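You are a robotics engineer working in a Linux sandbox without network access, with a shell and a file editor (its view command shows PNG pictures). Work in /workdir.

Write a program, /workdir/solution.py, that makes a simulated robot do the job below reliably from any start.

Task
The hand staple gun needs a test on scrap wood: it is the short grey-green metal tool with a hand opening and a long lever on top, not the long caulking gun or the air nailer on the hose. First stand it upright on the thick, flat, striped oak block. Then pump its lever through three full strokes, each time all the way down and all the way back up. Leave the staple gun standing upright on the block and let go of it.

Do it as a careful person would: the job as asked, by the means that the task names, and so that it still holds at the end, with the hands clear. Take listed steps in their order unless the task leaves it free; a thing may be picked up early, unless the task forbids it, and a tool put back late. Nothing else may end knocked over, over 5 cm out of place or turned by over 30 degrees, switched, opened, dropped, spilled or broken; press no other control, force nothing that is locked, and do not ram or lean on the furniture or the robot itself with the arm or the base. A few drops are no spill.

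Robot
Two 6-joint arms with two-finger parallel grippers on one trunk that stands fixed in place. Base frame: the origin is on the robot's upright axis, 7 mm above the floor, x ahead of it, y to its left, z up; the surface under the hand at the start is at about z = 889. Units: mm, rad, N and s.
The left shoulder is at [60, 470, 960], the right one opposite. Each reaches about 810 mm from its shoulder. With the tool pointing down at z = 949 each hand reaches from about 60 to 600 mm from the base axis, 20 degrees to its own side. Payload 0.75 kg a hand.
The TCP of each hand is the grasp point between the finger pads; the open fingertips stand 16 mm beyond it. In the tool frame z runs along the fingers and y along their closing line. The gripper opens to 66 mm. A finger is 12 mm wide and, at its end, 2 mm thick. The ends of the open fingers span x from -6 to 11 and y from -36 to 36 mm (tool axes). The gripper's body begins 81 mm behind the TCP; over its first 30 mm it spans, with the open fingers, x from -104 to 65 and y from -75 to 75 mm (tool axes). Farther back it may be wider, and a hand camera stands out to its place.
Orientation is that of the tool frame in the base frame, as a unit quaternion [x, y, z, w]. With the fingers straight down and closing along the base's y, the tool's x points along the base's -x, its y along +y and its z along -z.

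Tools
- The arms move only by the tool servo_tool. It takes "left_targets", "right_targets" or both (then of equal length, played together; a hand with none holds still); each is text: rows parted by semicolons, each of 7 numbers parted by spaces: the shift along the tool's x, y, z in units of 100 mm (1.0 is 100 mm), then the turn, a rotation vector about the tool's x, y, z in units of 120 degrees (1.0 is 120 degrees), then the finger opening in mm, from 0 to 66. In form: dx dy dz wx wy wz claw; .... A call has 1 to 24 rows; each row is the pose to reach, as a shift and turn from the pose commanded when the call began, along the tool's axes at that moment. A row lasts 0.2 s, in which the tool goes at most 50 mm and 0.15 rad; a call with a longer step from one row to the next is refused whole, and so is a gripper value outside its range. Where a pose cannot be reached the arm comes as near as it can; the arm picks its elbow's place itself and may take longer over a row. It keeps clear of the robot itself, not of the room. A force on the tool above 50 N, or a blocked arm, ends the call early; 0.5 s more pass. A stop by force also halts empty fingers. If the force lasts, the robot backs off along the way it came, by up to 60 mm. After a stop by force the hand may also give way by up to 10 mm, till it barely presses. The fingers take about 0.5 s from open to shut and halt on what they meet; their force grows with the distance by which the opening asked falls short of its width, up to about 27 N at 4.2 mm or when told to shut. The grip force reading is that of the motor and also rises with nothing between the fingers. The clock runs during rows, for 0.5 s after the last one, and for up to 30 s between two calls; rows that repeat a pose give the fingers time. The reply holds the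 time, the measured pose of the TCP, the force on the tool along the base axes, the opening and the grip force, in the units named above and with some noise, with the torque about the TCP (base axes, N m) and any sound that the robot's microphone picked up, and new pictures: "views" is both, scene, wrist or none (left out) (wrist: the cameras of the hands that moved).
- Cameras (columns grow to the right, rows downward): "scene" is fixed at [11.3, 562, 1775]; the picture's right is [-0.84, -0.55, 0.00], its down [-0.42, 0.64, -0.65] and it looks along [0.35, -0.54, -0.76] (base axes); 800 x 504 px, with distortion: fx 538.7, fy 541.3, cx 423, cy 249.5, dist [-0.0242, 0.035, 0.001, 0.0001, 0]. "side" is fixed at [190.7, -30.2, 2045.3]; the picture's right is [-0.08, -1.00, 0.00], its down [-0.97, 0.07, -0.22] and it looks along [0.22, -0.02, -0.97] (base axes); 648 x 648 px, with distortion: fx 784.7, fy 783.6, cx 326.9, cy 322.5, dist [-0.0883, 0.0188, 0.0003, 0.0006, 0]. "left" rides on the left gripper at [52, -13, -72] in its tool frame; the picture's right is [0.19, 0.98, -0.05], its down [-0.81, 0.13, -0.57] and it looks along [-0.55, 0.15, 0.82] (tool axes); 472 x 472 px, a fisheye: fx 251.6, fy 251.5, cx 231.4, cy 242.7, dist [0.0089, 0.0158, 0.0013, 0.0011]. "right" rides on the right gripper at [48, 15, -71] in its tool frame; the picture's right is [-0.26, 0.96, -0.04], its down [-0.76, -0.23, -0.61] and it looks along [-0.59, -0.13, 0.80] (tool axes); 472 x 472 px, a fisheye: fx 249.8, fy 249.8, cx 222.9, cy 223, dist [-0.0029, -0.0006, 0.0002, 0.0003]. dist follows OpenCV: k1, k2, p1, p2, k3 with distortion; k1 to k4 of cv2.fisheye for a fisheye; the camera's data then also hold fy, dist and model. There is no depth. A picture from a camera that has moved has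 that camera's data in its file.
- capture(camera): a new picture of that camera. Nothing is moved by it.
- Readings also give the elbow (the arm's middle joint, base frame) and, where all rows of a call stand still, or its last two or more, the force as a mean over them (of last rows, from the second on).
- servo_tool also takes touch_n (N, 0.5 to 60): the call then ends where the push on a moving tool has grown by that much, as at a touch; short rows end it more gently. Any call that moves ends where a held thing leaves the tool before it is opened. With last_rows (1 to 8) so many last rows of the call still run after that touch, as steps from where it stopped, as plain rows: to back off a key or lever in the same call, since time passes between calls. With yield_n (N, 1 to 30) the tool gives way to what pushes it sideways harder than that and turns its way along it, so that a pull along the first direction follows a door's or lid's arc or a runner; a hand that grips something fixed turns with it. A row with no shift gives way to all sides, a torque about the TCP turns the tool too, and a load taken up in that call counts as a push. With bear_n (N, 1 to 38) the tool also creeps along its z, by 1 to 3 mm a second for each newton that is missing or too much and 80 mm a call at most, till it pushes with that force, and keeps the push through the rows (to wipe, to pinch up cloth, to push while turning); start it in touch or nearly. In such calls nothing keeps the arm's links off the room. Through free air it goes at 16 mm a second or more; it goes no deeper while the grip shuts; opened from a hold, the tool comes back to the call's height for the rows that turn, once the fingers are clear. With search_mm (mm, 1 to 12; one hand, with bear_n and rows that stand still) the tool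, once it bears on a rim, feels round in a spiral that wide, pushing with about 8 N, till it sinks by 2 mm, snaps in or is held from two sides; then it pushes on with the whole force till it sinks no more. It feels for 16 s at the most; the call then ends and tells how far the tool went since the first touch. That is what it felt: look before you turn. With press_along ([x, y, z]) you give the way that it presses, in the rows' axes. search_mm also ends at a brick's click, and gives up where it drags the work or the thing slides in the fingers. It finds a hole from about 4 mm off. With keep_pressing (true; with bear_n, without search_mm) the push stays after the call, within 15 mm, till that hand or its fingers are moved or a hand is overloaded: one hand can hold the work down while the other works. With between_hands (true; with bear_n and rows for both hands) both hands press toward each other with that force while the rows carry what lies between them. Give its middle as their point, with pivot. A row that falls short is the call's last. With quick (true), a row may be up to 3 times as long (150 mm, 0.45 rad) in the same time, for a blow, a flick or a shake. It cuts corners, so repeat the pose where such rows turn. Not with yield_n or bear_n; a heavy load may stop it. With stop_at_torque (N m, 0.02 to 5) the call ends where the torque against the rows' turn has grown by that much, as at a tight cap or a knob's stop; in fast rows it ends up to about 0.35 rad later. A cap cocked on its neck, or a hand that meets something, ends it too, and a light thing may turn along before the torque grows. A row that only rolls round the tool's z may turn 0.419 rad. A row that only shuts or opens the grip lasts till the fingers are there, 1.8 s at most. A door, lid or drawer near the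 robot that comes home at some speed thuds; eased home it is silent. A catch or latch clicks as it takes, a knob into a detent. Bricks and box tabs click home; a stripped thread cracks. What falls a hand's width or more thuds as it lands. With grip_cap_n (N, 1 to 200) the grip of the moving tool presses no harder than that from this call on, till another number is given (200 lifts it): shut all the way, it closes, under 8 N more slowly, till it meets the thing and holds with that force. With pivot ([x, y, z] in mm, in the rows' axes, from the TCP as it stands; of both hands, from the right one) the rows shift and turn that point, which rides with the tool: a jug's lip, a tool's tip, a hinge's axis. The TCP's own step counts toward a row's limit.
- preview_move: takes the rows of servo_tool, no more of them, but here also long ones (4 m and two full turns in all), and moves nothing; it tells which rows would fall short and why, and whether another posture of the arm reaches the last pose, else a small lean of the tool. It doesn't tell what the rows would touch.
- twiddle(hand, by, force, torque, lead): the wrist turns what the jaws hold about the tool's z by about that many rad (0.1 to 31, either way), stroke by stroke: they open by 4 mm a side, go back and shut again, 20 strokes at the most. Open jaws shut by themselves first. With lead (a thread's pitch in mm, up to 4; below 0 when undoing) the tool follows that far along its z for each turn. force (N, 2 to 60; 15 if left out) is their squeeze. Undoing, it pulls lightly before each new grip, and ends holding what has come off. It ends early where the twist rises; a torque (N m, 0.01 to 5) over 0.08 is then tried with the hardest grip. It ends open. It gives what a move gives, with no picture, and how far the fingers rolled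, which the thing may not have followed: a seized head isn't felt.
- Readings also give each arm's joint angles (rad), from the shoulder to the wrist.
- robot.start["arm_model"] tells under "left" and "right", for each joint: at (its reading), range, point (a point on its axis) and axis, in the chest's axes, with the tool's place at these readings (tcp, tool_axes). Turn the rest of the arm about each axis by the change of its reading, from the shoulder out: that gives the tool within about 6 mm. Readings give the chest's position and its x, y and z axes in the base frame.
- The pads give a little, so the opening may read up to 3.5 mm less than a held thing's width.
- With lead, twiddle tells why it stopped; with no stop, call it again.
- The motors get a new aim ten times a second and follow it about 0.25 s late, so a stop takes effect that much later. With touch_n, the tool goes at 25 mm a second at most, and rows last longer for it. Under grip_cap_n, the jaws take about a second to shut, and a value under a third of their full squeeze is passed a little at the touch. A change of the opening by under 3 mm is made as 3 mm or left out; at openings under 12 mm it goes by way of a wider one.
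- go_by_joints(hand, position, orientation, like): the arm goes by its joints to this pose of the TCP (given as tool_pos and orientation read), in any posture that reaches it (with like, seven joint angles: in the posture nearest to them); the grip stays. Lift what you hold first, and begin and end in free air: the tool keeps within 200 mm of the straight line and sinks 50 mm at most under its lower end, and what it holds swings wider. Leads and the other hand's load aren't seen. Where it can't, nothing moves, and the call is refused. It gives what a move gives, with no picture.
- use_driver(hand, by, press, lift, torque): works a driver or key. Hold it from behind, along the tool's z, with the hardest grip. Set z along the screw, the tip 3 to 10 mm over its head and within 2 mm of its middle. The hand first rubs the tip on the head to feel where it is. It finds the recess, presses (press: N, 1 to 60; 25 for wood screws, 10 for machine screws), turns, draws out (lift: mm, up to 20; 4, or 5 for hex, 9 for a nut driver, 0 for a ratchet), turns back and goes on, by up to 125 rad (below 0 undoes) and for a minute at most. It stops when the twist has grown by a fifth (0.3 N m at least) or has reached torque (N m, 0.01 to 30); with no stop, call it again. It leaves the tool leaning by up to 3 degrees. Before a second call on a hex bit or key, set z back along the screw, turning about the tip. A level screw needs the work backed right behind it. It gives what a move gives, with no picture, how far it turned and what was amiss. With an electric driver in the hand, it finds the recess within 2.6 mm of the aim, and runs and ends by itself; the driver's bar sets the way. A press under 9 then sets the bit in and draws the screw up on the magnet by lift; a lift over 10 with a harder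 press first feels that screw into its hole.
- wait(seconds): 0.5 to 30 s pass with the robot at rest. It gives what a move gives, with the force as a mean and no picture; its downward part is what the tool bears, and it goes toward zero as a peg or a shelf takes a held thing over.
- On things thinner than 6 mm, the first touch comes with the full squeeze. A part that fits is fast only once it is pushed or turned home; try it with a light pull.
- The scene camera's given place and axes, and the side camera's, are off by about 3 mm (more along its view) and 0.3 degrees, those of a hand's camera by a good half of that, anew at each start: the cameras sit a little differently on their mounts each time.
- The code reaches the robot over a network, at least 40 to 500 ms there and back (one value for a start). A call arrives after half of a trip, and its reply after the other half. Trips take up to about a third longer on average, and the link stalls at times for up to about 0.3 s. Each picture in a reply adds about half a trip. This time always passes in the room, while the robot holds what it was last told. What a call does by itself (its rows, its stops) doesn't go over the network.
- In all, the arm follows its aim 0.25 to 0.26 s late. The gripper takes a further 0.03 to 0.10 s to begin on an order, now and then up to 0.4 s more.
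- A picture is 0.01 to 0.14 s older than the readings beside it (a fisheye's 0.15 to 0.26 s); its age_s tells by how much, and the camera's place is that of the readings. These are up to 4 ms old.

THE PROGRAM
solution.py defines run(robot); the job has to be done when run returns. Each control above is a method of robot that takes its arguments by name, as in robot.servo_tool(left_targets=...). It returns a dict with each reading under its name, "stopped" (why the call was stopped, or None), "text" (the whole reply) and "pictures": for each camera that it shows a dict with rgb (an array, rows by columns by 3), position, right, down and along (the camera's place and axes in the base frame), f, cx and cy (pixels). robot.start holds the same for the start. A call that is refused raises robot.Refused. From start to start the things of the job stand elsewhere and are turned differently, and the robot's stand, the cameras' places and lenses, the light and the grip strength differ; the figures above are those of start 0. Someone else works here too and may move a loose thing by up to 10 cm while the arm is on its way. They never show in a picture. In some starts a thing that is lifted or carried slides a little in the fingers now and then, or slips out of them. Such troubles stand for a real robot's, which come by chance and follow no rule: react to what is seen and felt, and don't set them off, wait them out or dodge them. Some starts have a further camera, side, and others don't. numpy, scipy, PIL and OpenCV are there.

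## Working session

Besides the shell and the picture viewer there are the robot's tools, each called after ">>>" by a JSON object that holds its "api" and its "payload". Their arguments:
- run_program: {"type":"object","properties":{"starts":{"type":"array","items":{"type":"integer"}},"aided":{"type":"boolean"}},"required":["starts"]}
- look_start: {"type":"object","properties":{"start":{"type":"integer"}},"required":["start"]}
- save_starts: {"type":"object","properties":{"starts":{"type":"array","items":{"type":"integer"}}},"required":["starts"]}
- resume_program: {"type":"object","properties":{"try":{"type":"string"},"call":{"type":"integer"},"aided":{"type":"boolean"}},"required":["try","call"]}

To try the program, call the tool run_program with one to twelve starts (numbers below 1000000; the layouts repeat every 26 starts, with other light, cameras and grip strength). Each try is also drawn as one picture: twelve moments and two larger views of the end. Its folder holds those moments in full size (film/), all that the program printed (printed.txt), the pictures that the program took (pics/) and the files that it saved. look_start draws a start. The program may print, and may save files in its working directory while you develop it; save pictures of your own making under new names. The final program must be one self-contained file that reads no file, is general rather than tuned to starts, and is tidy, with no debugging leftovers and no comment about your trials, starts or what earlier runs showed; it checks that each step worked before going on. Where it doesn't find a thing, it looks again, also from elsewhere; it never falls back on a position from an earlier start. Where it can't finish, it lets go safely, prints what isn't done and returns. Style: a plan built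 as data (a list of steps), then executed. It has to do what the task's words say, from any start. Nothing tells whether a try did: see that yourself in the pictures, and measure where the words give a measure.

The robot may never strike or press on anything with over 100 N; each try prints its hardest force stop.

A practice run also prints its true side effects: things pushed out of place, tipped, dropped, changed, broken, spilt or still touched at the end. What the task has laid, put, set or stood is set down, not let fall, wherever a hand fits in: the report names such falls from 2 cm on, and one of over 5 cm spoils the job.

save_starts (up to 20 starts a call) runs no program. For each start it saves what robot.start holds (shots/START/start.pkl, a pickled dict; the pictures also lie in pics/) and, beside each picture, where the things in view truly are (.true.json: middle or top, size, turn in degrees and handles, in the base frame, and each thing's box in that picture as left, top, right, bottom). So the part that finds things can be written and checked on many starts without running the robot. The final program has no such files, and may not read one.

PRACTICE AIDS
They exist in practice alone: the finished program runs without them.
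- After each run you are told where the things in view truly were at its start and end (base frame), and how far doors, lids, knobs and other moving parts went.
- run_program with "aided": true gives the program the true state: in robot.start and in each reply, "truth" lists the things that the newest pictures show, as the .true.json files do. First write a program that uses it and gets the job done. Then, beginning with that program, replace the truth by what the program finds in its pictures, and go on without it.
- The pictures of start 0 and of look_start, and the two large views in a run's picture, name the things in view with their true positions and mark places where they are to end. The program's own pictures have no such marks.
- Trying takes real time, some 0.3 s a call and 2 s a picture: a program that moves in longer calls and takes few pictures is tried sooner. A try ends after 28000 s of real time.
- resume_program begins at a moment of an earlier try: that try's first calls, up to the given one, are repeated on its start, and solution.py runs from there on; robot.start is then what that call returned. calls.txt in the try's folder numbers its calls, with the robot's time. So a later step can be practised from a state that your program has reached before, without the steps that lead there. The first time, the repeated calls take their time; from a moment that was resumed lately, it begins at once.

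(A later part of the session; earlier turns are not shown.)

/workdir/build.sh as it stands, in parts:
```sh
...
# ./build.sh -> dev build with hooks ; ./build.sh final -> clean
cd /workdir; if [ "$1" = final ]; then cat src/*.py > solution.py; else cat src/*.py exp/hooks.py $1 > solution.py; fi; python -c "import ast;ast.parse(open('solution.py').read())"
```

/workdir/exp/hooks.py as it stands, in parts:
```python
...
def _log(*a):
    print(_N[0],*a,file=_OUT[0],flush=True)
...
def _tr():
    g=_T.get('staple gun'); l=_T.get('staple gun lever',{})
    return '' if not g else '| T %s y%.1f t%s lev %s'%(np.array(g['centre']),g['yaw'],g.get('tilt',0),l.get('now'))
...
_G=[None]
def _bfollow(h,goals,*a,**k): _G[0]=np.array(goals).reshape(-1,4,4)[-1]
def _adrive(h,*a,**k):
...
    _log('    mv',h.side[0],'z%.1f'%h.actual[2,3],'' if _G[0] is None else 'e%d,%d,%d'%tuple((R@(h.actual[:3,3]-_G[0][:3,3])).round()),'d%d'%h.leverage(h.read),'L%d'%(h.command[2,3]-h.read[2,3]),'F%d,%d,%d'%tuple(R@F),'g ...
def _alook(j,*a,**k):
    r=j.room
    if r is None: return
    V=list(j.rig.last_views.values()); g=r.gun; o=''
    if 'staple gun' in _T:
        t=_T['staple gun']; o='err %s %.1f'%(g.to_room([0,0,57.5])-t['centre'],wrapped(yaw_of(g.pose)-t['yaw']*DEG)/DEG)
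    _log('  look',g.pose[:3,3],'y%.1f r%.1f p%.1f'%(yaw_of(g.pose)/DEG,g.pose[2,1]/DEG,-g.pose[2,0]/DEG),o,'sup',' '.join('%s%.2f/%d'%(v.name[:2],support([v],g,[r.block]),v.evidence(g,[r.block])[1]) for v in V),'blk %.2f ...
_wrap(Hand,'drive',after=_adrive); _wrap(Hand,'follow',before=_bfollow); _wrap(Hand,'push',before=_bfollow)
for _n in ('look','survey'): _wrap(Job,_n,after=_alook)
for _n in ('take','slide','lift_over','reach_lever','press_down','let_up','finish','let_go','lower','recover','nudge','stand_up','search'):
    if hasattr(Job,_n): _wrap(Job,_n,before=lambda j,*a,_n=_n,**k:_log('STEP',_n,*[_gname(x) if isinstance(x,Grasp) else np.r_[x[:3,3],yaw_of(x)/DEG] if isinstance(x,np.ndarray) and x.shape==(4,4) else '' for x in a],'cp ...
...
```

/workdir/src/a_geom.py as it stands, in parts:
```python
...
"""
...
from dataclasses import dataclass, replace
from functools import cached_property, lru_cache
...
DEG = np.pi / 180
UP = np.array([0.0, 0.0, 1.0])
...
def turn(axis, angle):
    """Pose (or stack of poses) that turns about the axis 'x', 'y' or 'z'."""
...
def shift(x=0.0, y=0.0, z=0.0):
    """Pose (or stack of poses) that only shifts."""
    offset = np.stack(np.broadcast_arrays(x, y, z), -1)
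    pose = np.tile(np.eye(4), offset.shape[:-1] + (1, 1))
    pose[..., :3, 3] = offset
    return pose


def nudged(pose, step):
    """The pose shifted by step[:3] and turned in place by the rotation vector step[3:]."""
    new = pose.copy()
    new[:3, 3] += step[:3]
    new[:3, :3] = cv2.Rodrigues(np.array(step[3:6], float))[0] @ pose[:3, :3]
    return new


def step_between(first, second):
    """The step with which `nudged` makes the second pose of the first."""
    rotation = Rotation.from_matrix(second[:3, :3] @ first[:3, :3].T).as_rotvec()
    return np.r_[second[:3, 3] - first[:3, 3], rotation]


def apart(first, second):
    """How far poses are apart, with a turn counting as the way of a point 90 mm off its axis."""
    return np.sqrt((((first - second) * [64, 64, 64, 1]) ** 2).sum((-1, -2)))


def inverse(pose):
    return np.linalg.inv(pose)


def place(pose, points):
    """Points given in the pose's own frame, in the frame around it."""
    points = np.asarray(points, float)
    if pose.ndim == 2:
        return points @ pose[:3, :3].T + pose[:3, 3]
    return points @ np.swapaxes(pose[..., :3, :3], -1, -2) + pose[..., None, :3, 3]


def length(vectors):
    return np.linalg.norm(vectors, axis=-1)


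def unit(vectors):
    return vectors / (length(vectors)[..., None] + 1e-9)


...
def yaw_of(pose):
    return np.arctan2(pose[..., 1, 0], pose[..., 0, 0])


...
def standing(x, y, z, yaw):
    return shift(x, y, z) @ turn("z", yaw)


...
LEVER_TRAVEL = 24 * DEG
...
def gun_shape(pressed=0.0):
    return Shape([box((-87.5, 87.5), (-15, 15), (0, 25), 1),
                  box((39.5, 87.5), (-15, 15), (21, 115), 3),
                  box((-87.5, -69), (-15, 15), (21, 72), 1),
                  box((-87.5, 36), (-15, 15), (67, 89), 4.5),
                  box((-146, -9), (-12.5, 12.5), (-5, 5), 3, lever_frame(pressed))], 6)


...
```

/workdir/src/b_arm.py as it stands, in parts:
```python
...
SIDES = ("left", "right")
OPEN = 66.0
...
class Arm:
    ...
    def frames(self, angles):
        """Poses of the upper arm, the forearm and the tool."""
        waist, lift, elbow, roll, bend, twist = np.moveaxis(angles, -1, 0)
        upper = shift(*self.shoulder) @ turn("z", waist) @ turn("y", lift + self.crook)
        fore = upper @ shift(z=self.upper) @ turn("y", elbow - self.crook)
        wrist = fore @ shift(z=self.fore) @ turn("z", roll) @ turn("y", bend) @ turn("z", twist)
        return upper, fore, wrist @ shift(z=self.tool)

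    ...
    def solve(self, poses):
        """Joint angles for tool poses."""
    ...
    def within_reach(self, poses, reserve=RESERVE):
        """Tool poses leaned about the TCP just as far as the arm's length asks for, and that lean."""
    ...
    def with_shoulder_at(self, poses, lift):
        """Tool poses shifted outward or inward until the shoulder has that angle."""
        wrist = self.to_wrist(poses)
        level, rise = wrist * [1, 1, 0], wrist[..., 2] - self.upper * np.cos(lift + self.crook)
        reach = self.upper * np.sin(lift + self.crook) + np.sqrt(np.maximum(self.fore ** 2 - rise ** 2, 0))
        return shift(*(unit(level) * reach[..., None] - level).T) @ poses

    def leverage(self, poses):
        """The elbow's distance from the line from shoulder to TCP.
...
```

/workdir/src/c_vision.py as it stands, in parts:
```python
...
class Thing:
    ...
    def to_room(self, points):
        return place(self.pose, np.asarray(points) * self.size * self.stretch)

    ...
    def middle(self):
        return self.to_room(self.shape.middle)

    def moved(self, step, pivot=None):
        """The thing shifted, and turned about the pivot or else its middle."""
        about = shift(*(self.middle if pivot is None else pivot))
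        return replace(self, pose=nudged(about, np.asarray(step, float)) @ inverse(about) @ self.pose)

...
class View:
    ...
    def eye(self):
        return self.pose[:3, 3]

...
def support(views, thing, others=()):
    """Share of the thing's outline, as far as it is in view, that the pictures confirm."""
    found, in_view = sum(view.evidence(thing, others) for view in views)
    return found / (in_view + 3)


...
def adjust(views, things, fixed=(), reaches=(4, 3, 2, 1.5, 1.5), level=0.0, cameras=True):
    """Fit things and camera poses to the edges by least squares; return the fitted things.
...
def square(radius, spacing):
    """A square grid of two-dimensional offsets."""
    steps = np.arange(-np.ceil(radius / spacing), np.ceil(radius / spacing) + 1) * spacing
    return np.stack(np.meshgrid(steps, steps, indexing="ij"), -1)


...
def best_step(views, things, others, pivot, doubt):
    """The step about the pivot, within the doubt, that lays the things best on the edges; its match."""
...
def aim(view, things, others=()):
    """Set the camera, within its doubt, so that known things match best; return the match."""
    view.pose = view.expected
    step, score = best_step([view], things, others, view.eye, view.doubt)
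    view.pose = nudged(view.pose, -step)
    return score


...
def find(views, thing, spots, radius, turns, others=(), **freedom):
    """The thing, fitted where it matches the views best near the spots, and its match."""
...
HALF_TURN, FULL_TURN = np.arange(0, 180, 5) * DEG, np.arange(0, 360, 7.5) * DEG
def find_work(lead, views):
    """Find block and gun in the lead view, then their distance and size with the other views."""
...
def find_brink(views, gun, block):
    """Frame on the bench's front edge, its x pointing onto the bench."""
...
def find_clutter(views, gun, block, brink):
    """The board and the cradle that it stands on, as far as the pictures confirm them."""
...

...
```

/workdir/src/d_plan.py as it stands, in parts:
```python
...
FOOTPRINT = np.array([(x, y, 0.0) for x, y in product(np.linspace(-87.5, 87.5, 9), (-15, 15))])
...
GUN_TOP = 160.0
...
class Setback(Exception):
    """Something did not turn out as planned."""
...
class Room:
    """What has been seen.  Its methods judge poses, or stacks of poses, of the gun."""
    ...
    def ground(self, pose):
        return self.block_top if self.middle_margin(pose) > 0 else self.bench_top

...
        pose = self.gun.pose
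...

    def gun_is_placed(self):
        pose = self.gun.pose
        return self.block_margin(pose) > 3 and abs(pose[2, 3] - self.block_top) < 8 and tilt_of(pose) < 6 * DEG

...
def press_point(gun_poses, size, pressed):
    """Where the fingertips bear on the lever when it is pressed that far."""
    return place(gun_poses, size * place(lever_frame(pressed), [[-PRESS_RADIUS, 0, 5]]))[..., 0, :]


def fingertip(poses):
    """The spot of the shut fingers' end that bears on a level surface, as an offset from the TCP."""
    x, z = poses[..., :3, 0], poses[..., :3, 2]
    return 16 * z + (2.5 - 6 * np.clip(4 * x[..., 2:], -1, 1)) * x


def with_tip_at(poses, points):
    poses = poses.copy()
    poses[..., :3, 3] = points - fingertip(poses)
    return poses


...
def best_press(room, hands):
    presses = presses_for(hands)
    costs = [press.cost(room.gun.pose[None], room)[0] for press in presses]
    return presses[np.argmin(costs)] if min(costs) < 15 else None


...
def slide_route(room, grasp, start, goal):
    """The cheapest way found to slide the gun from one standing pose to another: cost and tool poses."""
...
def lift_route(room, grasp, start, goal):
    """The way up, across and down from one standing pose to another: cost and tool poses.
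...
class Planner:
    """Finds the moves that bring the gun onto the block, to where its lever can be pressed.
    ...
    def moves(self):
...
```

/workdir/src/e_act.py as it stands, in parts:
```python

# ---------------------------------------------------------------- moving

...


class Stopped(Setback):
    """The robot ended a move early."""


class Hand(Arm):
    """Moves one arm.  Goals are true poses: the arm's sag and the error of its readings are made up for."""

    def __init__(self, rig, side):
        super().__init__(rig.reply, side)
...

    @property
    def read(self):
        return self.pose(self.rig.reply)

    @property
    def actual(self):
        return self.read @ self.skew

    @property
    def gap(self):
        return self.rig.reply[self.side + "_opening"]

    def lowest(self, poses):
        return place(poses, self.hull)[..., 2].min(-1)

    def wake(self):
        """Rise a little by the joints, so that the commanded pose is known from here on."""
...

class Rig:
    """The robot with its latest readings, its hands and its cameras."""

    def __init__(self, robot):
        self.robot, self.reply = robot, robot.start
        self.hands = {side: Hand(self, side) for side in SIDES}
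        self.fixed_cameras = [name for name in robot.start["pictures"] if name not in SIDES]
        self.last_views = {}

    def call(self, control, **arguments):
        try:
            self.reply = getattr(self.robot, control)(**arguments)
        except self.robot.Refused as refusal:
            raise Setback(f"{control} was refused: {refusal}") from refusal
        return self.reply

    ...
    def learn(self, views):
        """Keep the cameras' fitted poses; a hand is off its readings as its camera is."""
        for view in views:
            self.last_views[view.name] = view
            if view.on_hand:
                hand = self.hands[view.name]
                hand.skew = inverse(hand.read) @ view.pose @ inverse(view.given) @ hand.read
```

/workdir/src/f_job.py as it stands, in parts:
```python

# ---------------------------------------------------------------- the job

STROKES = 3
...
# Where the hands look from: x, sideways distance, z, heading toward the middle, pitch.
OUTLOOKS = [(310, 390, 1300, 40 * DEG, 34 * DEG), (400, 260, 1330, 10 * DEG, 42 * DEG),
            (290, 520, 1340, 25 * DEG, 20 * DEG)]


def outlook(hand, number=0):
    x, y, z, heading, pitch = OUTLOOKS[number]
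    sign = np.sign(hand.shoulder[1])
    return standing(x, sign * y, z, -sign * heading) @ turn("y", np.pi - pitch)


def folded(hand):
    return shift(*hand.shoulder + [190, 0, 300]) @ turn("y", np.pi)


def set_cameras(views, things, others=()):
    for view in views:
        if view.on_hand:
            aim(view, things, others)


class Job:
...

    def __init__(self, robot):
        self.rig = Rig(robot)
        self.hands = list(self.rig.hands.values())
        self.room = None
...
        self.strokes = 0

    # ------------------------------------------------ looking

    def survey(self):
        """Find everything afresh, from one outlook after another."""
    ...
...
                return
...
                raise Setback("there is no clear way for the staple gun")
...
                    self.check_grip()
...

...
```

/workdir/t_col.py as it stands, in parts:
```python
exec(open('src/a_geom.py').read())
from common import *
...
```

```bash
cd /workdir && python - <<'E'
s=open('src/e_act.py').read()
rig=s[s.index('class Rig:'):s.index('# ---------------------------------------------------------------- the job')]
hand='''

# ---------------------------------------------------------------- moving

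# By how much the shoulder (for each metre of reach) and the elbow hang under their commands
# while they yield and while they lift, with the hand empty and with the gun in it.
SAGS = {False: np.array([(0.5, 0.0), (4.8, 0.6)]) * DEG, True: np.array([(2.2, 0.0), (4.9, 1.1)]) * DEG}


class Stopped(Setback):
    """The robot ended a move early."""


class Hand(Arm):
    """Moves one arm.  Goals are true poses: the arm's sag and the error of its readings are made up for."""

    def __init__(self, rig, side):
        super().__init__(rig.reply, side)
        self.rig, self.command, self.opening = rig, self.pose(rig.reply), OPEN
        self.skew = np.eye(4)           # the tool's true pose in the frame in which it is read
        self.grasp = None               # how the hand holds the gun

    @property
    def read(self):
        return self.pose(self.rig.reply)

    @property
    def actual(self):
        return self.read @ self.skew

    @property
    def gap(self):
        return self.rig.reply[self.side + "_opening"]

    def lowest(self, poses):
        return place(poses, self.hull)[..., 2].min(-1)

    def wake(self):
        """Rise a little by the joints, so that the commanded pose is known from here on."""
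        goal = shift(z=25) @ self.read
        reply = self.rig.call("go_by_joints", hand=self.side, position=goal[:3, 3].tolist(),
                              orientation=Rotation.from_matrix(goal[:3, :3]).as_quat().tolist())
        self.command = self.read if reply["stopped"] else goal

    def drive(self, commands, pace):
        """Run through commanded poses at up to `pace` mm a row."""
        poses, previous = [], self.command
        for command in commands:
            step = step_between(previous, command)
            count = int(max(length(step[:3]) / pace, length(step[3:]) / min(pace / 130, 0.12))) + 1
            poses += [nudged(previous, step * (k + 1) / count) for k in range(count)]
            previous = command
        poses = self.within_reach(np.array(poses), 5.0)[0]
        for part in np.array_split(poses, -(-len(poses) // 24)):
            steps = inverse(self.command) @ part
            rows = np.c_[steps[:, :3, 3] / 100, Rotation.from_matrix(steps[:, :3, :3]).as_rotvec() / (120 * DEG),
                         np.full(len(part), self.opening)]
            text = "; ".join(" ".join(f"{value:.6f}" for value in row) for row in rows)
            reply = self.rig.call("servo_tool", **{self.side + "_targets": text})
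            if reply["stopped"] or "out of reach" in reply["text"]:
                self.command = self.read
                raise Stopped(f"the {self.side} arm did not get there: {reply['stopped'] or 'out of reach'}")
            self.command = part[-1]

    def push(self, goal):
        """A short move against something: the command keeps the lead that it has."""
        self.drive([nudged(goal @ inverse(self.skew), step_between(self.read, self.command))], 8)

    def follow(self, goals, pace=15, slack=2.5):
        """Go through the goals, but up to `slack` mm farther out if that spares the shoulder a lift."""
        yielding, lifting = SAGS[self.grasp is not None]
        commands, previous, share = [], self.solve(self.read), None
        for goal in self.within_reach(np.array(goals) @ inverse(self.skew), 7.0)[0]:
            angles, kept = self.solve(goal), self.with_shoulder_at(goal, previous[1])
            resting = apart(kept, goal) < (slack if angles[1] < previous[1] else 1.0)
            if resting:
                angles = self.solve(kept)
            last_share, share = share, 1.0 * (angles < previous)[1:3]
            if resting:
                share[0] = 0.3 + 0.4 * share[1]
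            sag = (yielding + share * (lifting - yielding)) * [length(goal[:2, 3] - self.shoulder[:2]) / 1000, 1]
            reversing = last_share is None or abs(share[0] - last_share[0]) > 0.5
            commands += [self.frames(stage - np.pad(sag, (1, 3)))[2] for stage in [previous] * reversing + [angles]]
            previous = angles
        self.drive(commands, pace)

    def settle(self, goal, tolerance):
        """Go to the goal and correct until the readings agree with it."""
        trim = np.zeros(3)
        for _ in range(4):
            self.follow([shift(*trim) @ goal])
            miss = goal[:3, 3] - self.actual[:3, 3]
            if length(miss) < tolerance:
                return
            trim += np.clip(0.8 * miss, -6, 6)
        if length(miss) > tolerance + 4:
            raise Setback(f"the {self.side} hand is held up")

    def swing(self, goal):
        """Go through free air by the joints, no lower than the two ends of the way."""
        ends = self.within_reach(np.array([self.read, goal @ inverse(self.skew)]))[0]
        poses = self.frames(np.linspace(*self.solve(ends), int(apart(*ends) / 30) + 2))[2]
        dip = np.linspace(*self.lowest(ends), len(poses)) - self.lowest(poses)
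        self.follow((shift(z=np.maximum(dip, 0)) @ poses @ self.skew)[1:], 40)

    def raised(self, pose, height):
        """The pose moved up until all of the hand is above that height."""
        for _ in range(3):
            pose = shift(z=max(height - self.lowest(self.within_reach(pose)[0]), 0)) @ pose
        return pose

    def rise(self, height):
        way = self.raised(self.actual, height)[2, 3] - self.actual[2, 3]
        if way > 3:
            self.follow(shift(z=np.linspace(0, way, int(way / 20) + 2)[1:]) @ self.actual, 20, 8)

    def set_fingers(self, opening):
        if opening != self.opening or opening > self.gap + 5:
            self.opening = opening
            self.drive([self.command] * 3, 10)


'''
open('src/e_act.py','w').write(hand+rig.rstrip()+'\n')
job='''

# ---------------------------------------------------------------- the job

STROKES = 3
ATTEMPTS = 12
# Where the hands look from: x, sideways distance, z, heading toward the middle, pitch.
OUTLOOKS = [(310, 390, 1300, 40 * DEG, 34 * DEG), (400, 260, 1330, 10 * DEG, 42 * DEG),
            (290, 520, 1340, 25 * DEG, 20 * DEG)]


def outlook(hand, number=0):
    x, y, z, heading, pitch = OUTLOOKS[number]
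    sign = np.sign(hand.shoulder[1])
    return standing(x, sign * y, z, -sign * heading) @ turn("y", np.pi - pitch)


def folded(hand):
    return shift(*hand.shoulder + [190, 0, 300]) @ turn("y", np.pi)


def set_cameras(views, things, others=()):
    for view in views:
        if view.on_hand:
            aim(view, things, others)


class Job:
    """The steps of the job.  Each raises Setback unless it has worked."""

    def __init__(self, robot):
        self.rig = Rig(robot)
        self.hands = list(self.rig.hands.values())
        self.room = None
        self.hand = None                # the one that is at work, away from its outlook
        self.press = None
        self.lever_was_down = False
        self.strokes = 0

    # ------------------------------------------------ looking

    def survey(self):
        """Find everything afresh, from one outlook after another."""
        for number in range(len(OUTLOOKS)):
            views = self.rig.views(self.rig.fixed_cameras)
            for hand in self.hands:
                hand.swing(outlook(hand, number))
            views += self.rig.views(SIDES)
            for lead in views:
                gun, block = find_work(lead, views)
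                if min(support(views, gun, [block]), support(views, block, [gun])) > 0.6:
                    brink = find_brink(views, gun, block)
                    self.room = Room(gun, block, find_clutter(views, gun, block, brink), brink)
                    self.rig.learn(views)
                    for hand in self.hands * (number > 0):
                        hand.swing(outlook(hand))
                    return
            for hand in self.hands:
                hand.swing(folded(hand))
        raise Setback("the staple gun and the oak block were not both found")

    def look(self):
        """Bring the room and the hands' errors up to date."""
        room, views = self.room, self.rig.views([*self.rig.fixed_cameras, *SIDES])
        grasp = self.hand and self.hand.grasp
        gun, block = replace(room.gun, loose=bool(grasp)), room.block
        if grasp:
            gun = replace(gun, pose=self.hand.actual @ inverse(grasp.pose))
            set_cameras(views, [block, *room.clutter], [gun])
            own = next(view for view in views if view.name == self.hand.side)
            correction = own.pose @ inverse(own.expected)
            gun, pivot = replace(gun, pose=correction @ gun.pose), (correction @ self.hand.actual)[:3, 3]
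            gun = gun.moved(best_step(views, [gun], [block], pivot, np.repeat([3, 4 * DEG], 3))[0], pivot)
        else:
            set_cameras(views, [gun, block, *room.clutter])
        gun, block = adjust(views, [gun, block], room.clutter)
        if support(views, block, [gun]) < 0.6:
            block = find(views, block, block.middle[:2] + square(80, 80).reshape(-1, 2), 45, HALF_TURN)[0]
            set_cameras(views, [gun, block, *room.clutter])
            gun, block = adjust(views, [gun, block], room.clutter)
        if not grasp and support(views, gun, [block]) < 0.6:
            gun = find(views, gun, gun.middle[:2] + square(80, 80).reshape(-1, 2), 45, FULL_TURN, [block])[0]
            set_cameras(views, [gun, block, *room.clutter])
            gun, block = adjust(views, [gun, block], room.clutter)
        if min(support(views, gun, [block]), support(views, block, [gun])) < 0.45:
            raise Setback("the staple gun or the block is not where it was")
        room.gun, room.block = gun, block
        self.rig.learn(views)

    def lever_angle(self):
        return lever_angle(list(self.rig.last_views.values()), self.room.gun)

    def check_grip(self):
        if not 15 < self.hand.gap < 40:
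            self.hand.grasp = None
            raise Setback("the staple gun is not in the hand")

    def see_grasp(self):
        """Find how the gun sits in the hand; return by how much it hangs lower than it did."""
        hand = self.hand
        self.check_grip()
        self.look()
        before, hand.grasp = hand.grasp, replace(hand.grasp, pose=inverse(self.room.gun.pose) @ hand.actual)
        return -place(before.pose @ inverse(hand.grasp.pose), FOOTPRINT * self.room.size)[:, 2].min()

    def see_stance(self):
        """The held gun rests on something: return its pose there if it stood straight."""
        room, hand = self.room, self.hand
        self.see_grasp()
        stance = room.stance()
        error = shift(z=stance[2, 3] - room.gun.to_room(FOOTPRINT)[:, 2].min())
        if abs(error[2, 3]) > 16:
            raise Setback("the staple gun does not rest where it should")
        room.gun = replace(room.gun, pose=error @ room.gun.pose)
        hand.skew = inverse(hand.read) @ error @ hand.actual
        return stance

    # ------------------------------------------------ moving the gun

    @property
    def safe_height(self):
        return self.room.stance()[2, 3] + GUN_TOP * self.room.size + 30

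    def come_above(self, hand, pose):
        if self.hand is not hand:
            self.withdraw()
        self.hand = hand
        hand.rise(self.safe_height)
        hand.set_fingers(OPEN)
        hand.swing(hand.raised(pose, self.safe_height))

    def withdraw(self):
        if self.hand:
            self.hand.rise(self.safe_height)
            self.hand.set_fingers(OPEN)
            self.hand.swing(outlook(self.hand))
            self.hand = None

    def take(self, grasp, planned):
        hand, room = grasp.hand, self.room
        self.come_above(hand, room.gun.pose @ grasp.pose)
        for height, tolerance in ((40, 7), (0, 3.5)):
            self.look()
            if apart(planned, room.gun.pose) > 25:
                raise Setback("the staple gun is not where it was planned for")
            hand.settle(shift(z=height) @ room.gun.pose @ grasp.pose, tolerance)
        hand.set_fingers(0)
        hand.grasp = replace(grasp, pose=inverse(room.gun.pose) @ hand.actual)
        self.check_grip()

    def slide(self, goal):
        """Slide the held gun over its ground until it is seen to stand at the goal."""
        hand, room = self.hand, self.room
        for tries in range(8):
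            cost, tools = slide_route(room, hand.grasp, self.see_stance(), goal)
            miss = step_between(hand.actual, tools[-1])
            if length(miss[:3]) < 7 + 2 * tries and length(miss[3:] * [1, 1, 0.7]) < (3.5 + tries / 2) * DEG:
                return
            if cost > 30:
                raise Setback("there is no clear way for the staple gun")
            tools = tools[:20]
            with suppress(Stopped):
                for leg in np.array_split(shift(z=2) @ tools[1:], len(tools) // 6 + 1):
                    hand.follow(leg, 7)
                    self.check_grip()
                self.lower(tools[-1])
        raise Setback("the staple gun could not be slid to its place")

    def lift_over(self, goal):
        """Lift the held gun just clear of the block, carry it across and set it down."""
        hand, room = self.hand, self.room
        cost, tools = lift_route(room, hand.grasp, room.stance(), goal)
        if cost > 30:
            raise Setback("there is no clear way onto the block")
        high = tools[tools[:, 2, 3] > tools[:, 2, 3].max() - 1]
        skew, block, droop, trim = hand.skew, room.block.pose, 0, 0
        for leg in [high[:1], *np.array_split(high, len(high) // 8 + 1)]:
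            for _ in range(4):
                hand.follow(shift(z=droop + trim) @ leg, 10, np.inf)
                short, leg = leg[-1, 2, 3] + droop - hand.actual[2, 3], leg[-1:]
                if short < 5:
                    break
                trim += min(short, 8)
            droop, hand.skew = droop + self.see_grasp(), skew
            if short > 10 or droop > 30 or apart(block, room.block.pose) > 15:
                raise Setback("the staple gun does not get clear over the block")
        self.lower(tools[-1])

    def lower(self, tool):
        """Lower the held gun toward that pose of the tool until the ground bears it."""
        hand = self.hand
        above = hand.actual[2, 3] - tool[2, 3]
        while above > -28 and hand.actual[2, 3] - tool[2, 3] - above < (6 if above < 0 else 12):
            above -= np.clip(above / 2, 6, 10)
            hand.follow([shift(z=above) @ tool], 6, np.inf)

    def let_go(self):
        room, hand = self.room, self.hand
        hand.set_fingers(OPEN)
        hand.grasp = None
        room.gun = replace(room.gun, pose=room.stance())
        hand.rise(self.safe_height)

    # ------------------------------------------------ pumping the lever

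    def check_placed(self):
        if not self.room.gun_is_placed():
            raise Setback("the staple gun does not stand well on the block")

    def reach_lever(self):
        room = self.room
        self.press = best_press(room, self.hands)
        if self.press is None:
            raise Setback("the lever cannot be reached")
        self.come_above(self.press.hand, self.press.pose(room.gun.pose, room.size))
        self.look()
        self.hand.set_fingers(0)
        self.hand.settle(shift(z=22) @ self.press.pose(room.gun.pose, room.size), 6)
        self.look()

    def press_down(self):
        """Press the lever along its arc until it is felt and seen to be at its stop."""
        room, hand = self.room, self.hand
        self.check_placed()
        arc = np.array([press_point(room.gun.pose, room.size, angle) for angle in np.linspace(LEVER_TRAVEL, 0, 9)])
        top = self.press.pose(room.gun.pose, room.size)
        hand.settle(shift(z=7) @ top, 3.5)
        height, idle = arc[-1, 2] + 7, 0
        with suppress(Stopped):
            while idle < 8 and hand.read[2, 3] - hand.command[2, 3] < 95:
                near_stop = height < arc[0, 2] + 10
                step = 4 if near_stop else 12
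                hand.push(with_tip_at(top, [*(np.interp(height - 4, arc[:, 2], xy) for xy in arc.T[:2]), height - step]))
                before, height = height, (hand.actual[:3, 3] + fingertip(hand.actual))[2]
                idle = idle + step if near_stop and before - height < 0.1 * step else 0
        room.gun = replace(room.gun, shape=gun_shape(LEVER_TRAVEL))
        self.look()
        self.lever_was_down = True

    def let_up(self):
        """Let the lever come back up along its arc and see that it has."""
        room, hand = self.room, self.hand
        room.gun = replace(room.gun, shape=gun_shape())
        lead = step_between(hand.read, hand.command)
        arc = np.array([self.press.pose(room.gun.pose, room.size, share * LEVER_TRAVEL) for share in np.linspace(1, 0, 6)])
        arc = shift(*hand.actual[:2, 3] - arc[0, :2, 3]) @ arc
        hand.drive([nudged(pose @ inverse(hand.skew), share * lead) for pose, share in zip(arc, np.linspace(0.8, 0, 6))], 15)
        hand.follow([shift(z=22) @ arc[-1]])
        self.look()
        self.strokes += self.lever_was_down
        self.lever_was_down = False

    def finish(self):
        self.withdraw()
        self.look()
        self.check_placed()
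        for hand in self.hands:
            hand.swing(folded(hand))

    # ------------------------------------------------ the plan

    def plan(self):
        """What is left to do, as a list of steps with their arguments."""
        room, steps = self.room, []
        if not (room.gun_is_placed() and (self.strokes == STROKES or best_press(room, self.hands))):
            for grasp, stops in Planner(room, self.hands).moves():
                steps.append((self.take, grasp, stops[0]))
                for last, stop in zip(stops, stops[1:]):
                    if room.ground(stop) != room.ground(last):
                        steps.append((self.lift_over, stop))
                    steps.append((self.slide, stop))
                steps += [(self.let_go,), (self.look,)]
        if self.strokes < STROKES:
            steps += [(self.check_placed,), (self.reach_lever,)]
            steps += [(self.press_down,), (self.let_up,)] * (STROKES - self.strokes)
        return steps + [(self.finish,)]


def run(robot):
    job = Job(robot)
    try:
        for hand in job.hands:
            hand.wake()
        job.survey()
        for step, *arguments in job.plan():
            step(*arguments)
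    except Setback as setback:
        print("Not done:", setback)
'''
job=job.replace("""            cost, tools = slide_route(room, hand.grasp, self.see_stance(), goal)
""","""            stance = self.see_stance()
            cost, tools = slide_route(room, hand.grasp, stance, goal)
""")
open('src/f_job.py','w').write(job)
s=open('src/a_geom.py').read()
s=s.replace("from dataclasses","from contextlib import suppress\nfrom dataclasses")
open('src/a_geom.py','w').write(s)
s=open('src/d_plan.py').read()
s=s.replace('''    def gun_is_placed''','''    def stance(self):
        """The gun's pose if it stood straight on what is under it."""
        pose = self.gun.pose
        return standing(*pose[:2, 3], self.ground(pose), yaw_of(pose))

    def gun_is_placed''')
open('src/d_plan.py','w').write(s)
s=open('src/c_vision.py').read()
s+='''

def lever_angle(views, gun):
    """How far the pictures show the lever to be pressed."""
    angles = np.arange(-4, 29, 2) * DEG
    return angles[np.argmax([support(views, replace(gun, shape=gun_shape(angle))) for angle in angles])]
'''
open('src/c_vision.py','w').write(s)
h=open('exp/hooks.py').read()
a=h.index('def _adrive'); b=h.index('def _alook')
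h=h[:a]+'''def _adrive(h,*a,**k):
    F=np.array(h.rig.reply[h.side+'_wrist_force']); o=unit((h.read[:3,3]-h.shoulder)*[1,1,0]); R=np.array([o,np.cross(UP,o),UP])
    _log('    mv',h.side[0],'z%.1f'%h.actual[2,3],'' if _G[0] is None else 'e%d,%d,%d'%tuple((R@(h.actual[:3,3]-_G[0][:3,3])).round()),'d%d'%h.leverage(h.read),'L%d'%(h.command[2,3]-h.read[2,3]),'F%d,%d,%d'%tuple(R@F),'g%.0f'%h.gap,_tr()); _G[0]=None
'''+h[b:]
h=h.replace('j.busy','j.hand').replace("'lift' if g.balanced else 'slide'","''").replace("'blk %.2f'%support(V,r.block,[g]),","'blk %.2f lv%d'%(support(V,r.block,[g]),round(j.lever_angle()/DEG)),")
h=h.replace("('take','carry','set_down','reach_lever','stroke','finish','withdraw','let_go','lower',","('take','slide','lift_over','reach_lever','press_down','let_up','finish','let_go','lower',")
open('exp/hooks.py','w').write(h)
E
./build.sh
```

```text
(no output)
```

>>> {"api": "run_program", "payload": {"starts": [0,5,8,22], "aided": true}}

```text
start 0: the program crashed; ended at 4 s after 5 calls; force stops 0; side effects: none; picture: runs/015_start0/film.png
truly, at the start (base frame, mm): staple gun middle [532.0, 109.0, 949.0], turned -119.0 degrees; oak worktop offcut middle [404.0, -225.0, 909.0], turned 81.0 degrees; staple gun lever middle [547.0, 134.0, 1030.0], turned to -0.0 degrees (shut 0.0, open 24.0); caulking gun rod middle [427.0, 613.0, 916.0], slid to 0.0 (shut 0.0, open 142.0); caulking gun middle [632.0, 473.0, 911.0], turned 45.0 degrees; caulking gun trigger middle [573.0, 567.0, 908.0], turned to -0.0 degrees (shut 0.0, open 24.0); nailer magazine middle [614.0, -429.0, 931.0], slid to 0.0 (shut 0.0, open 116.0); nailer magazine catch middle [649.0, -500.0, 931.0], slid to -0.0 (shut 0.0, open 3.0); nailer safety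 nose middle [593.0, -286.0, 920.0], slid to -0.0 (shut 0.0, open 8.0)
truly, at the end (base frame, mm): staple gun middle [532.0, 109.0, 949.0], turned -119.0 degrees; oak worktop offcut middle [404.0, -225.0, 909.0], turned 81.0 degrees; staple gun lever middle [547.0, 134.0, 1030.0], turned to -0.0 degrees (shut 0.0, open 24.0); caulking gun rod middle [427.0, 613.0, 916.0], slid to 0.0 (shut 0.0, open 142.0); caulking gun middle [632.0, 473.0, 911.0], turned 45.0 degrees; caulking gun trigger middle [573.0, 567.0, 908.0], turned to -0.0 degrees (shut 0.0, open 24.0); nailer magazine middle [614.0, -429.0, 931.0], slid to 0.0 (shut 0.0, open 116.0); nailer magazine catch middle [649.0, -500.0, 931.0], slid to -0.0 (shut 0.0, open 3.0); nailer safety nose middle [593.0, -286.0, 920.0], slid to -0.0 (shut 0.0, open 8.0)
truly, parts that move: staple gun lever turns from 0 (shut) to 24 (open) degrees: -0 at the start, -0 to -0 on the way, -0 at the end; caulking gun rod slides from 0 (shut) to 142 (open) mm: 0 at the start, 0 to 0 on the way, 0 at the end; caulking gun trigger turns from 0 (shut) to 24 (open) degrees: -0 at the start, -0 to -0 on the way, -0 at the end; nailer magazine slides from 0 (shut) to 116 (open) mm: 0 at the start, 0 to 0 on the way, 0 at the end; nailer magazine catch slides from 0 (shut) to 3 (open) mm: -0 at the start, -0 to -0 on the way, -0 at the end; nailer safety nose slides from 0 (shut) to 8 (open) mm: -0 at the start, -0 to -0 on the way, -0 at the end
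Traceback (most recent call last):
  File "solution.py", line 1564, in run
    try: _run(_Rec(robot))
         ~~~~^^^^^^^^^^^^^
  File "solution.py", line 1503, in run
    job.survey()
    ~~~~~~~~~~^^
  File "solution.py", line 1533, in new
    try: r=old(self,*a,**k)
           ~~~^^^^^^^^^^^^^
  File "solution.py", line 1265, in survey
    hand.swing(outlook(hand, number))
    ~~~~~~~~~~^^^^^^^^^^^^^^^^^^^^^^^
  File "solution.py", line 1162, in swing
    self.follow((shift(z=np.maximum(dip, 0)) @ poses @ self.skew)[1:], 40)
    ~~~~~~~~~~~^^^^^^^^^^^^^^^^^^^^^^^^^^^^^^^^^^^^^^^^^^^^^^^^^^^^^^^^^^^
  File "solution.py", line 1533, in new
    try: r=old(self,*a,**k)
           ~~~^^^^^^^^^^^^^
  File "solution.py", line 1141, in follow
    commands += [self.frames(stage - np.pad(sag, (1, 3)))[2] for stage in [previous] * reversing + [angles]]
                                                                          ~~~~~~~~~~~^~~~~~~~~~~
TypeError: can't multiply sequence by non-int of type 'numpy.bool'

start 5: the program crashed; ended at 3 s after 5 calls; force stops 0; side effects: none; picture: runs/015_start5/film.png
truly, at the start (base frame, mm): staple gun middle [512.0, 160.0, 839.0], turned 138.0 degrees; oak worktop offcut middle [452.0, -217.0, 803.0], turned 95.0 degrees; staple gun lever middle [531.0, 142.0, 911.0], turned to -0.0 degrees (shut 0.0, open 24.0); caulking gun rod middle [320.0, 656.0, 810.0], slid to 0.0 (shut 0.0, open 127.0); caulking gun trigger middle [451.0, 620.0, 802.0], turned to -0.0 degrees (shut 0.0, open 24.0); caulking gun middle [508.0, 538.0, 805.0], turned 47.0 degrees; backsplash mock-up middle [381.0, 963.0, 834.0], turned -86.0 degrees; nailer safety nose middle [603.0, -140.0, 814.0], slid to -0.0 (shut 0.0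, open 8.0)
truly, at the end (base frame, mm): staple gun middle [512.0, 160.0, 839.0], turned 138.0 degrees; oak worktop offcut middle [452.0, -217.0, 803.0], turned 95.0 degrees; staple gun lever middle [531.0, 142.0, 911.0], turned to -0.0 degrees (shut 0.0, open 24.0); caulking gun rod middle [320.0, 656.0, 810.0], slid to 0.0 (shut 0.0, open 127.0); caulking gun trigger middle [451.0, 620.0, 802.0], turned to -0.0 degrees (shut 0.0, open 24.0); caulking gun middle [508.0, 538.0, 805.0], turned 47.0 degrees; backsplash mock-up middle [381.0, 963.0, 834.0], turned -86.0 degrees; nailer safety nose middle [603.0, -140.0, 814.0], slid to -0.0 (shut 0.0, open 8.0)
truly, parts that move: staple gun lever turns from 0 (shut) to 24 (open) degrees: -0 at the start, -0 to -0 on the way, -0 at the end; caulking gun rod slides from 0 (shut) to 127 (open) mm: 0 at the start, 0 to 0 on the way, 0 at the end; caulking gun trigger turns from 0 (shut) to 24 (open) degrees: -0 at the start, -0 to -0 on the way, -0 at the end; nailer safety nose slides from 0 (shut) to 8 (open) mm: -0 at the start, -0 to -0 on the way, -0 at the end
Traceback (most recent call last):
  File "solution.py", line 1564, in run
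    try: _run(_Rec(robot))
         ~~~~^^^^^^^^^^^^^
  File "solution.py", line 1503, in run
    job.survey()
    ~~~~~~~~~~^^
  File "solution.py", line 1533, in new
    try: r=old(self,*a,**k)
           ~~~^^^^^^^^^^^^^
  File "solution.py", line 1265, in survey
    hand.swing(outlook(hand, number))
    ~~~~~~~~~~^^^^^^^^^^^^^^^^^^^^^^^
  File "solution.py", line 1162, in swing
    self.follow((shift(z=np.maximum(dip, 0)) @ poses @ self.skew)[1:], 40)
    ~~~~~~~~~~~^^^^^^^^^^^^^^^^^^^^^^^^^^^^^^^^^^^^^^^^^^^^^^^^^^^^^^^^^^^
  File "solution.py", line 1533, in new
    try: r=old(self,*a,**k)
           ~~~^^^^^^^^^^^^^
  File "solution.py", line 1141, in follow
    commands += [self.frames(stage - np.pad(sag, (1, 3)))[2] for stage in [previous] * reversing + [angles]]
                                                                          ~~~~~~~~~~~^~~~~~~~~~~
TypeError: can't multiply sequence by non-int of type 'numpy.bool'

start 8: the program crashed; ended at 4 s after 5 calls; force stops 0; side effects: none; picture: runs/015_start8/film.png
truly, at the start (base frame, mm): staple gun middle [575.0, 177.0, 879.0], turned 133.0 degrees; oak worktop offcut middle [487.0, -166.0, 842.0], turned -115.0 degrees; staple gun lever middle [593.0, 158.0, 953.0], turned to -0.0 degrees (shut 0.0, open 24.0)
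truly, at the end (base frame, mm): staple gun middle [575.0, 177.0, 879.0], turned 133.0 degrees; oak worktop offcut middle [487.0, -166.0, 842.0], turned -115.0 degrees; staple gun lever middle [593.0, 158.0, 953.0], turned to -0.0 degrees (shut 0.0, open 24.0)
truly, parts that move: staple gun lever turns from 0 (shut) to 24 (open) degrees: -0 at the start, -0 to -0 on the way, -0 at the end
Traceback (most recent call last):
  File "solution.py", line 1564, in run
    try: _run(_Rec(robot))
         ~~~~^^^^^^^^^^^^^
  File "solution.py", line 1503, in run
    job.survey()
    ~~~~~~~~~~^^
  File "solution.py", line 1533, in new
    try: r=old(self,*a,**k)
           ~~~^^^^^^^^^^^^^
  File "solution.py", line 1265, in survey
    hand.swing(outlook(hand, number))
    ~~~~~~~~~~^^^^^^^^^^^^^^^^^^^^^^^
  File "solution.py", line 1162, in swing
    self.follow((shift(z=np.maximum(dip, 0)) @ poses @ self.skew)[1:], 40)
    ~~~~~~~~~~~^^^^^^^^^^^^^^^^^^^^^^^^^^^^^^^^^^^^^^^^^^^^^^^^^^^^^^^^^^^
  File "solution.py", line 1533, in new
    try: r=old(self,*a,**k)
           ~~~^^^^^^^^^^^^^
  File "solution.py", line 1141, in follow
    commands += [self.frames(stage - np.pad(sag, (1, 3)))[2] for stage in [previous] * reversing + [angles]]
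                                                                          ~~~~~~~~~~~^~~~~~~~~~~
TypeError: can't multiply sequence by non-int of type 'numpy.bool'

start 22: the program ran to its end; ended at 1 s after 2 calls; force stops 0; side effects: none; picture: runs/015_start22/film.png
truly, at the start (base frame, mm): staple gun middle [653.0, 114.0, 928.0], turned 78.0 degrees; oak worktop offcut middle [501.0, -238.0, 887.0], turned 98.0 degrees; staple gun lever middle [647.0, 85.0, 1009.0], turned to -0.0 degrees (shut 0.0, open 24.0); caulking gun rod middle [472.0, 657.0, 895.0], slid to 0.0 (shut 0.0, open 143.0); caulking gun middle [687.0, 529.0, 890.0], turned 48.0 degrees; caulking gun trigger middle [622.0, 620.0, 887.0], turned to -0.0 degrees (shut 0.0, open 24.0)
truly, at the end (base frame, mm): staple gun middle [653.0, 114.0, 928.0], turned 78.0 degrees; oak worktop offcut middle [501.0, -238.0, 887.0], turned 98.0 degrees; staple gun lever middle [647.0, 85.0, 1009.0], turned to -0.0 degrees (shut 0.0, open 24.0); caulking gun rod middle [472.0, 657.0, 895.0], slid to 0.0 (shut 0.0, open 143.0); caulking gun middle [687.0, 529.0, 890.0], turned 48.0 degrees
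truly, parts that move: staple gun lever turns from 0 (shut) to 24 (open) degrees: -0 at the start, -0 to -0 on the way, -0 at the end; caulking gun rod slides from 0 (shut) to 143 (open) mm: 0 at the start, 0 to 0 on the way, 0 at the end; caulking gun trigger turns from 0 (shut) to 24 (open) degrees: -0 at the start, -0 to -0 on the way, -0 at the end
Not done: go_by_joints was refused: it found no way there; nothing moved
```

```bash
cd /workdir && wc -l src/*.py exp/hooks.py && cat build.sh lg.sh
```

```text
  188 src/a_geom.py
  124 src/b_arm.py
  385 src/c_vision.py
  361 src/d_plan.py
  160 src/e_act.py
  289 src/f_job.py
   60 exp/hooks.py
 1567 total
#!/bin/sh
# ./build.sh -> dev build with hooks ; ./build.sh final -> clean
cd /workdir; if [ "$1" = final ]; then cat src/*.py > solution.py; else cat src/*.py exp/hooks.py $1 > solution.py; fi; python -c "import ast;ast.parse(open('solution.py').read())"
#!/bin/sh
sed -E 's/ +/ /g; s/\[ /[/g; s/ \]/]/g; s/\.([] ])/\1/g' /workdir/runs/$1/log.txt
```

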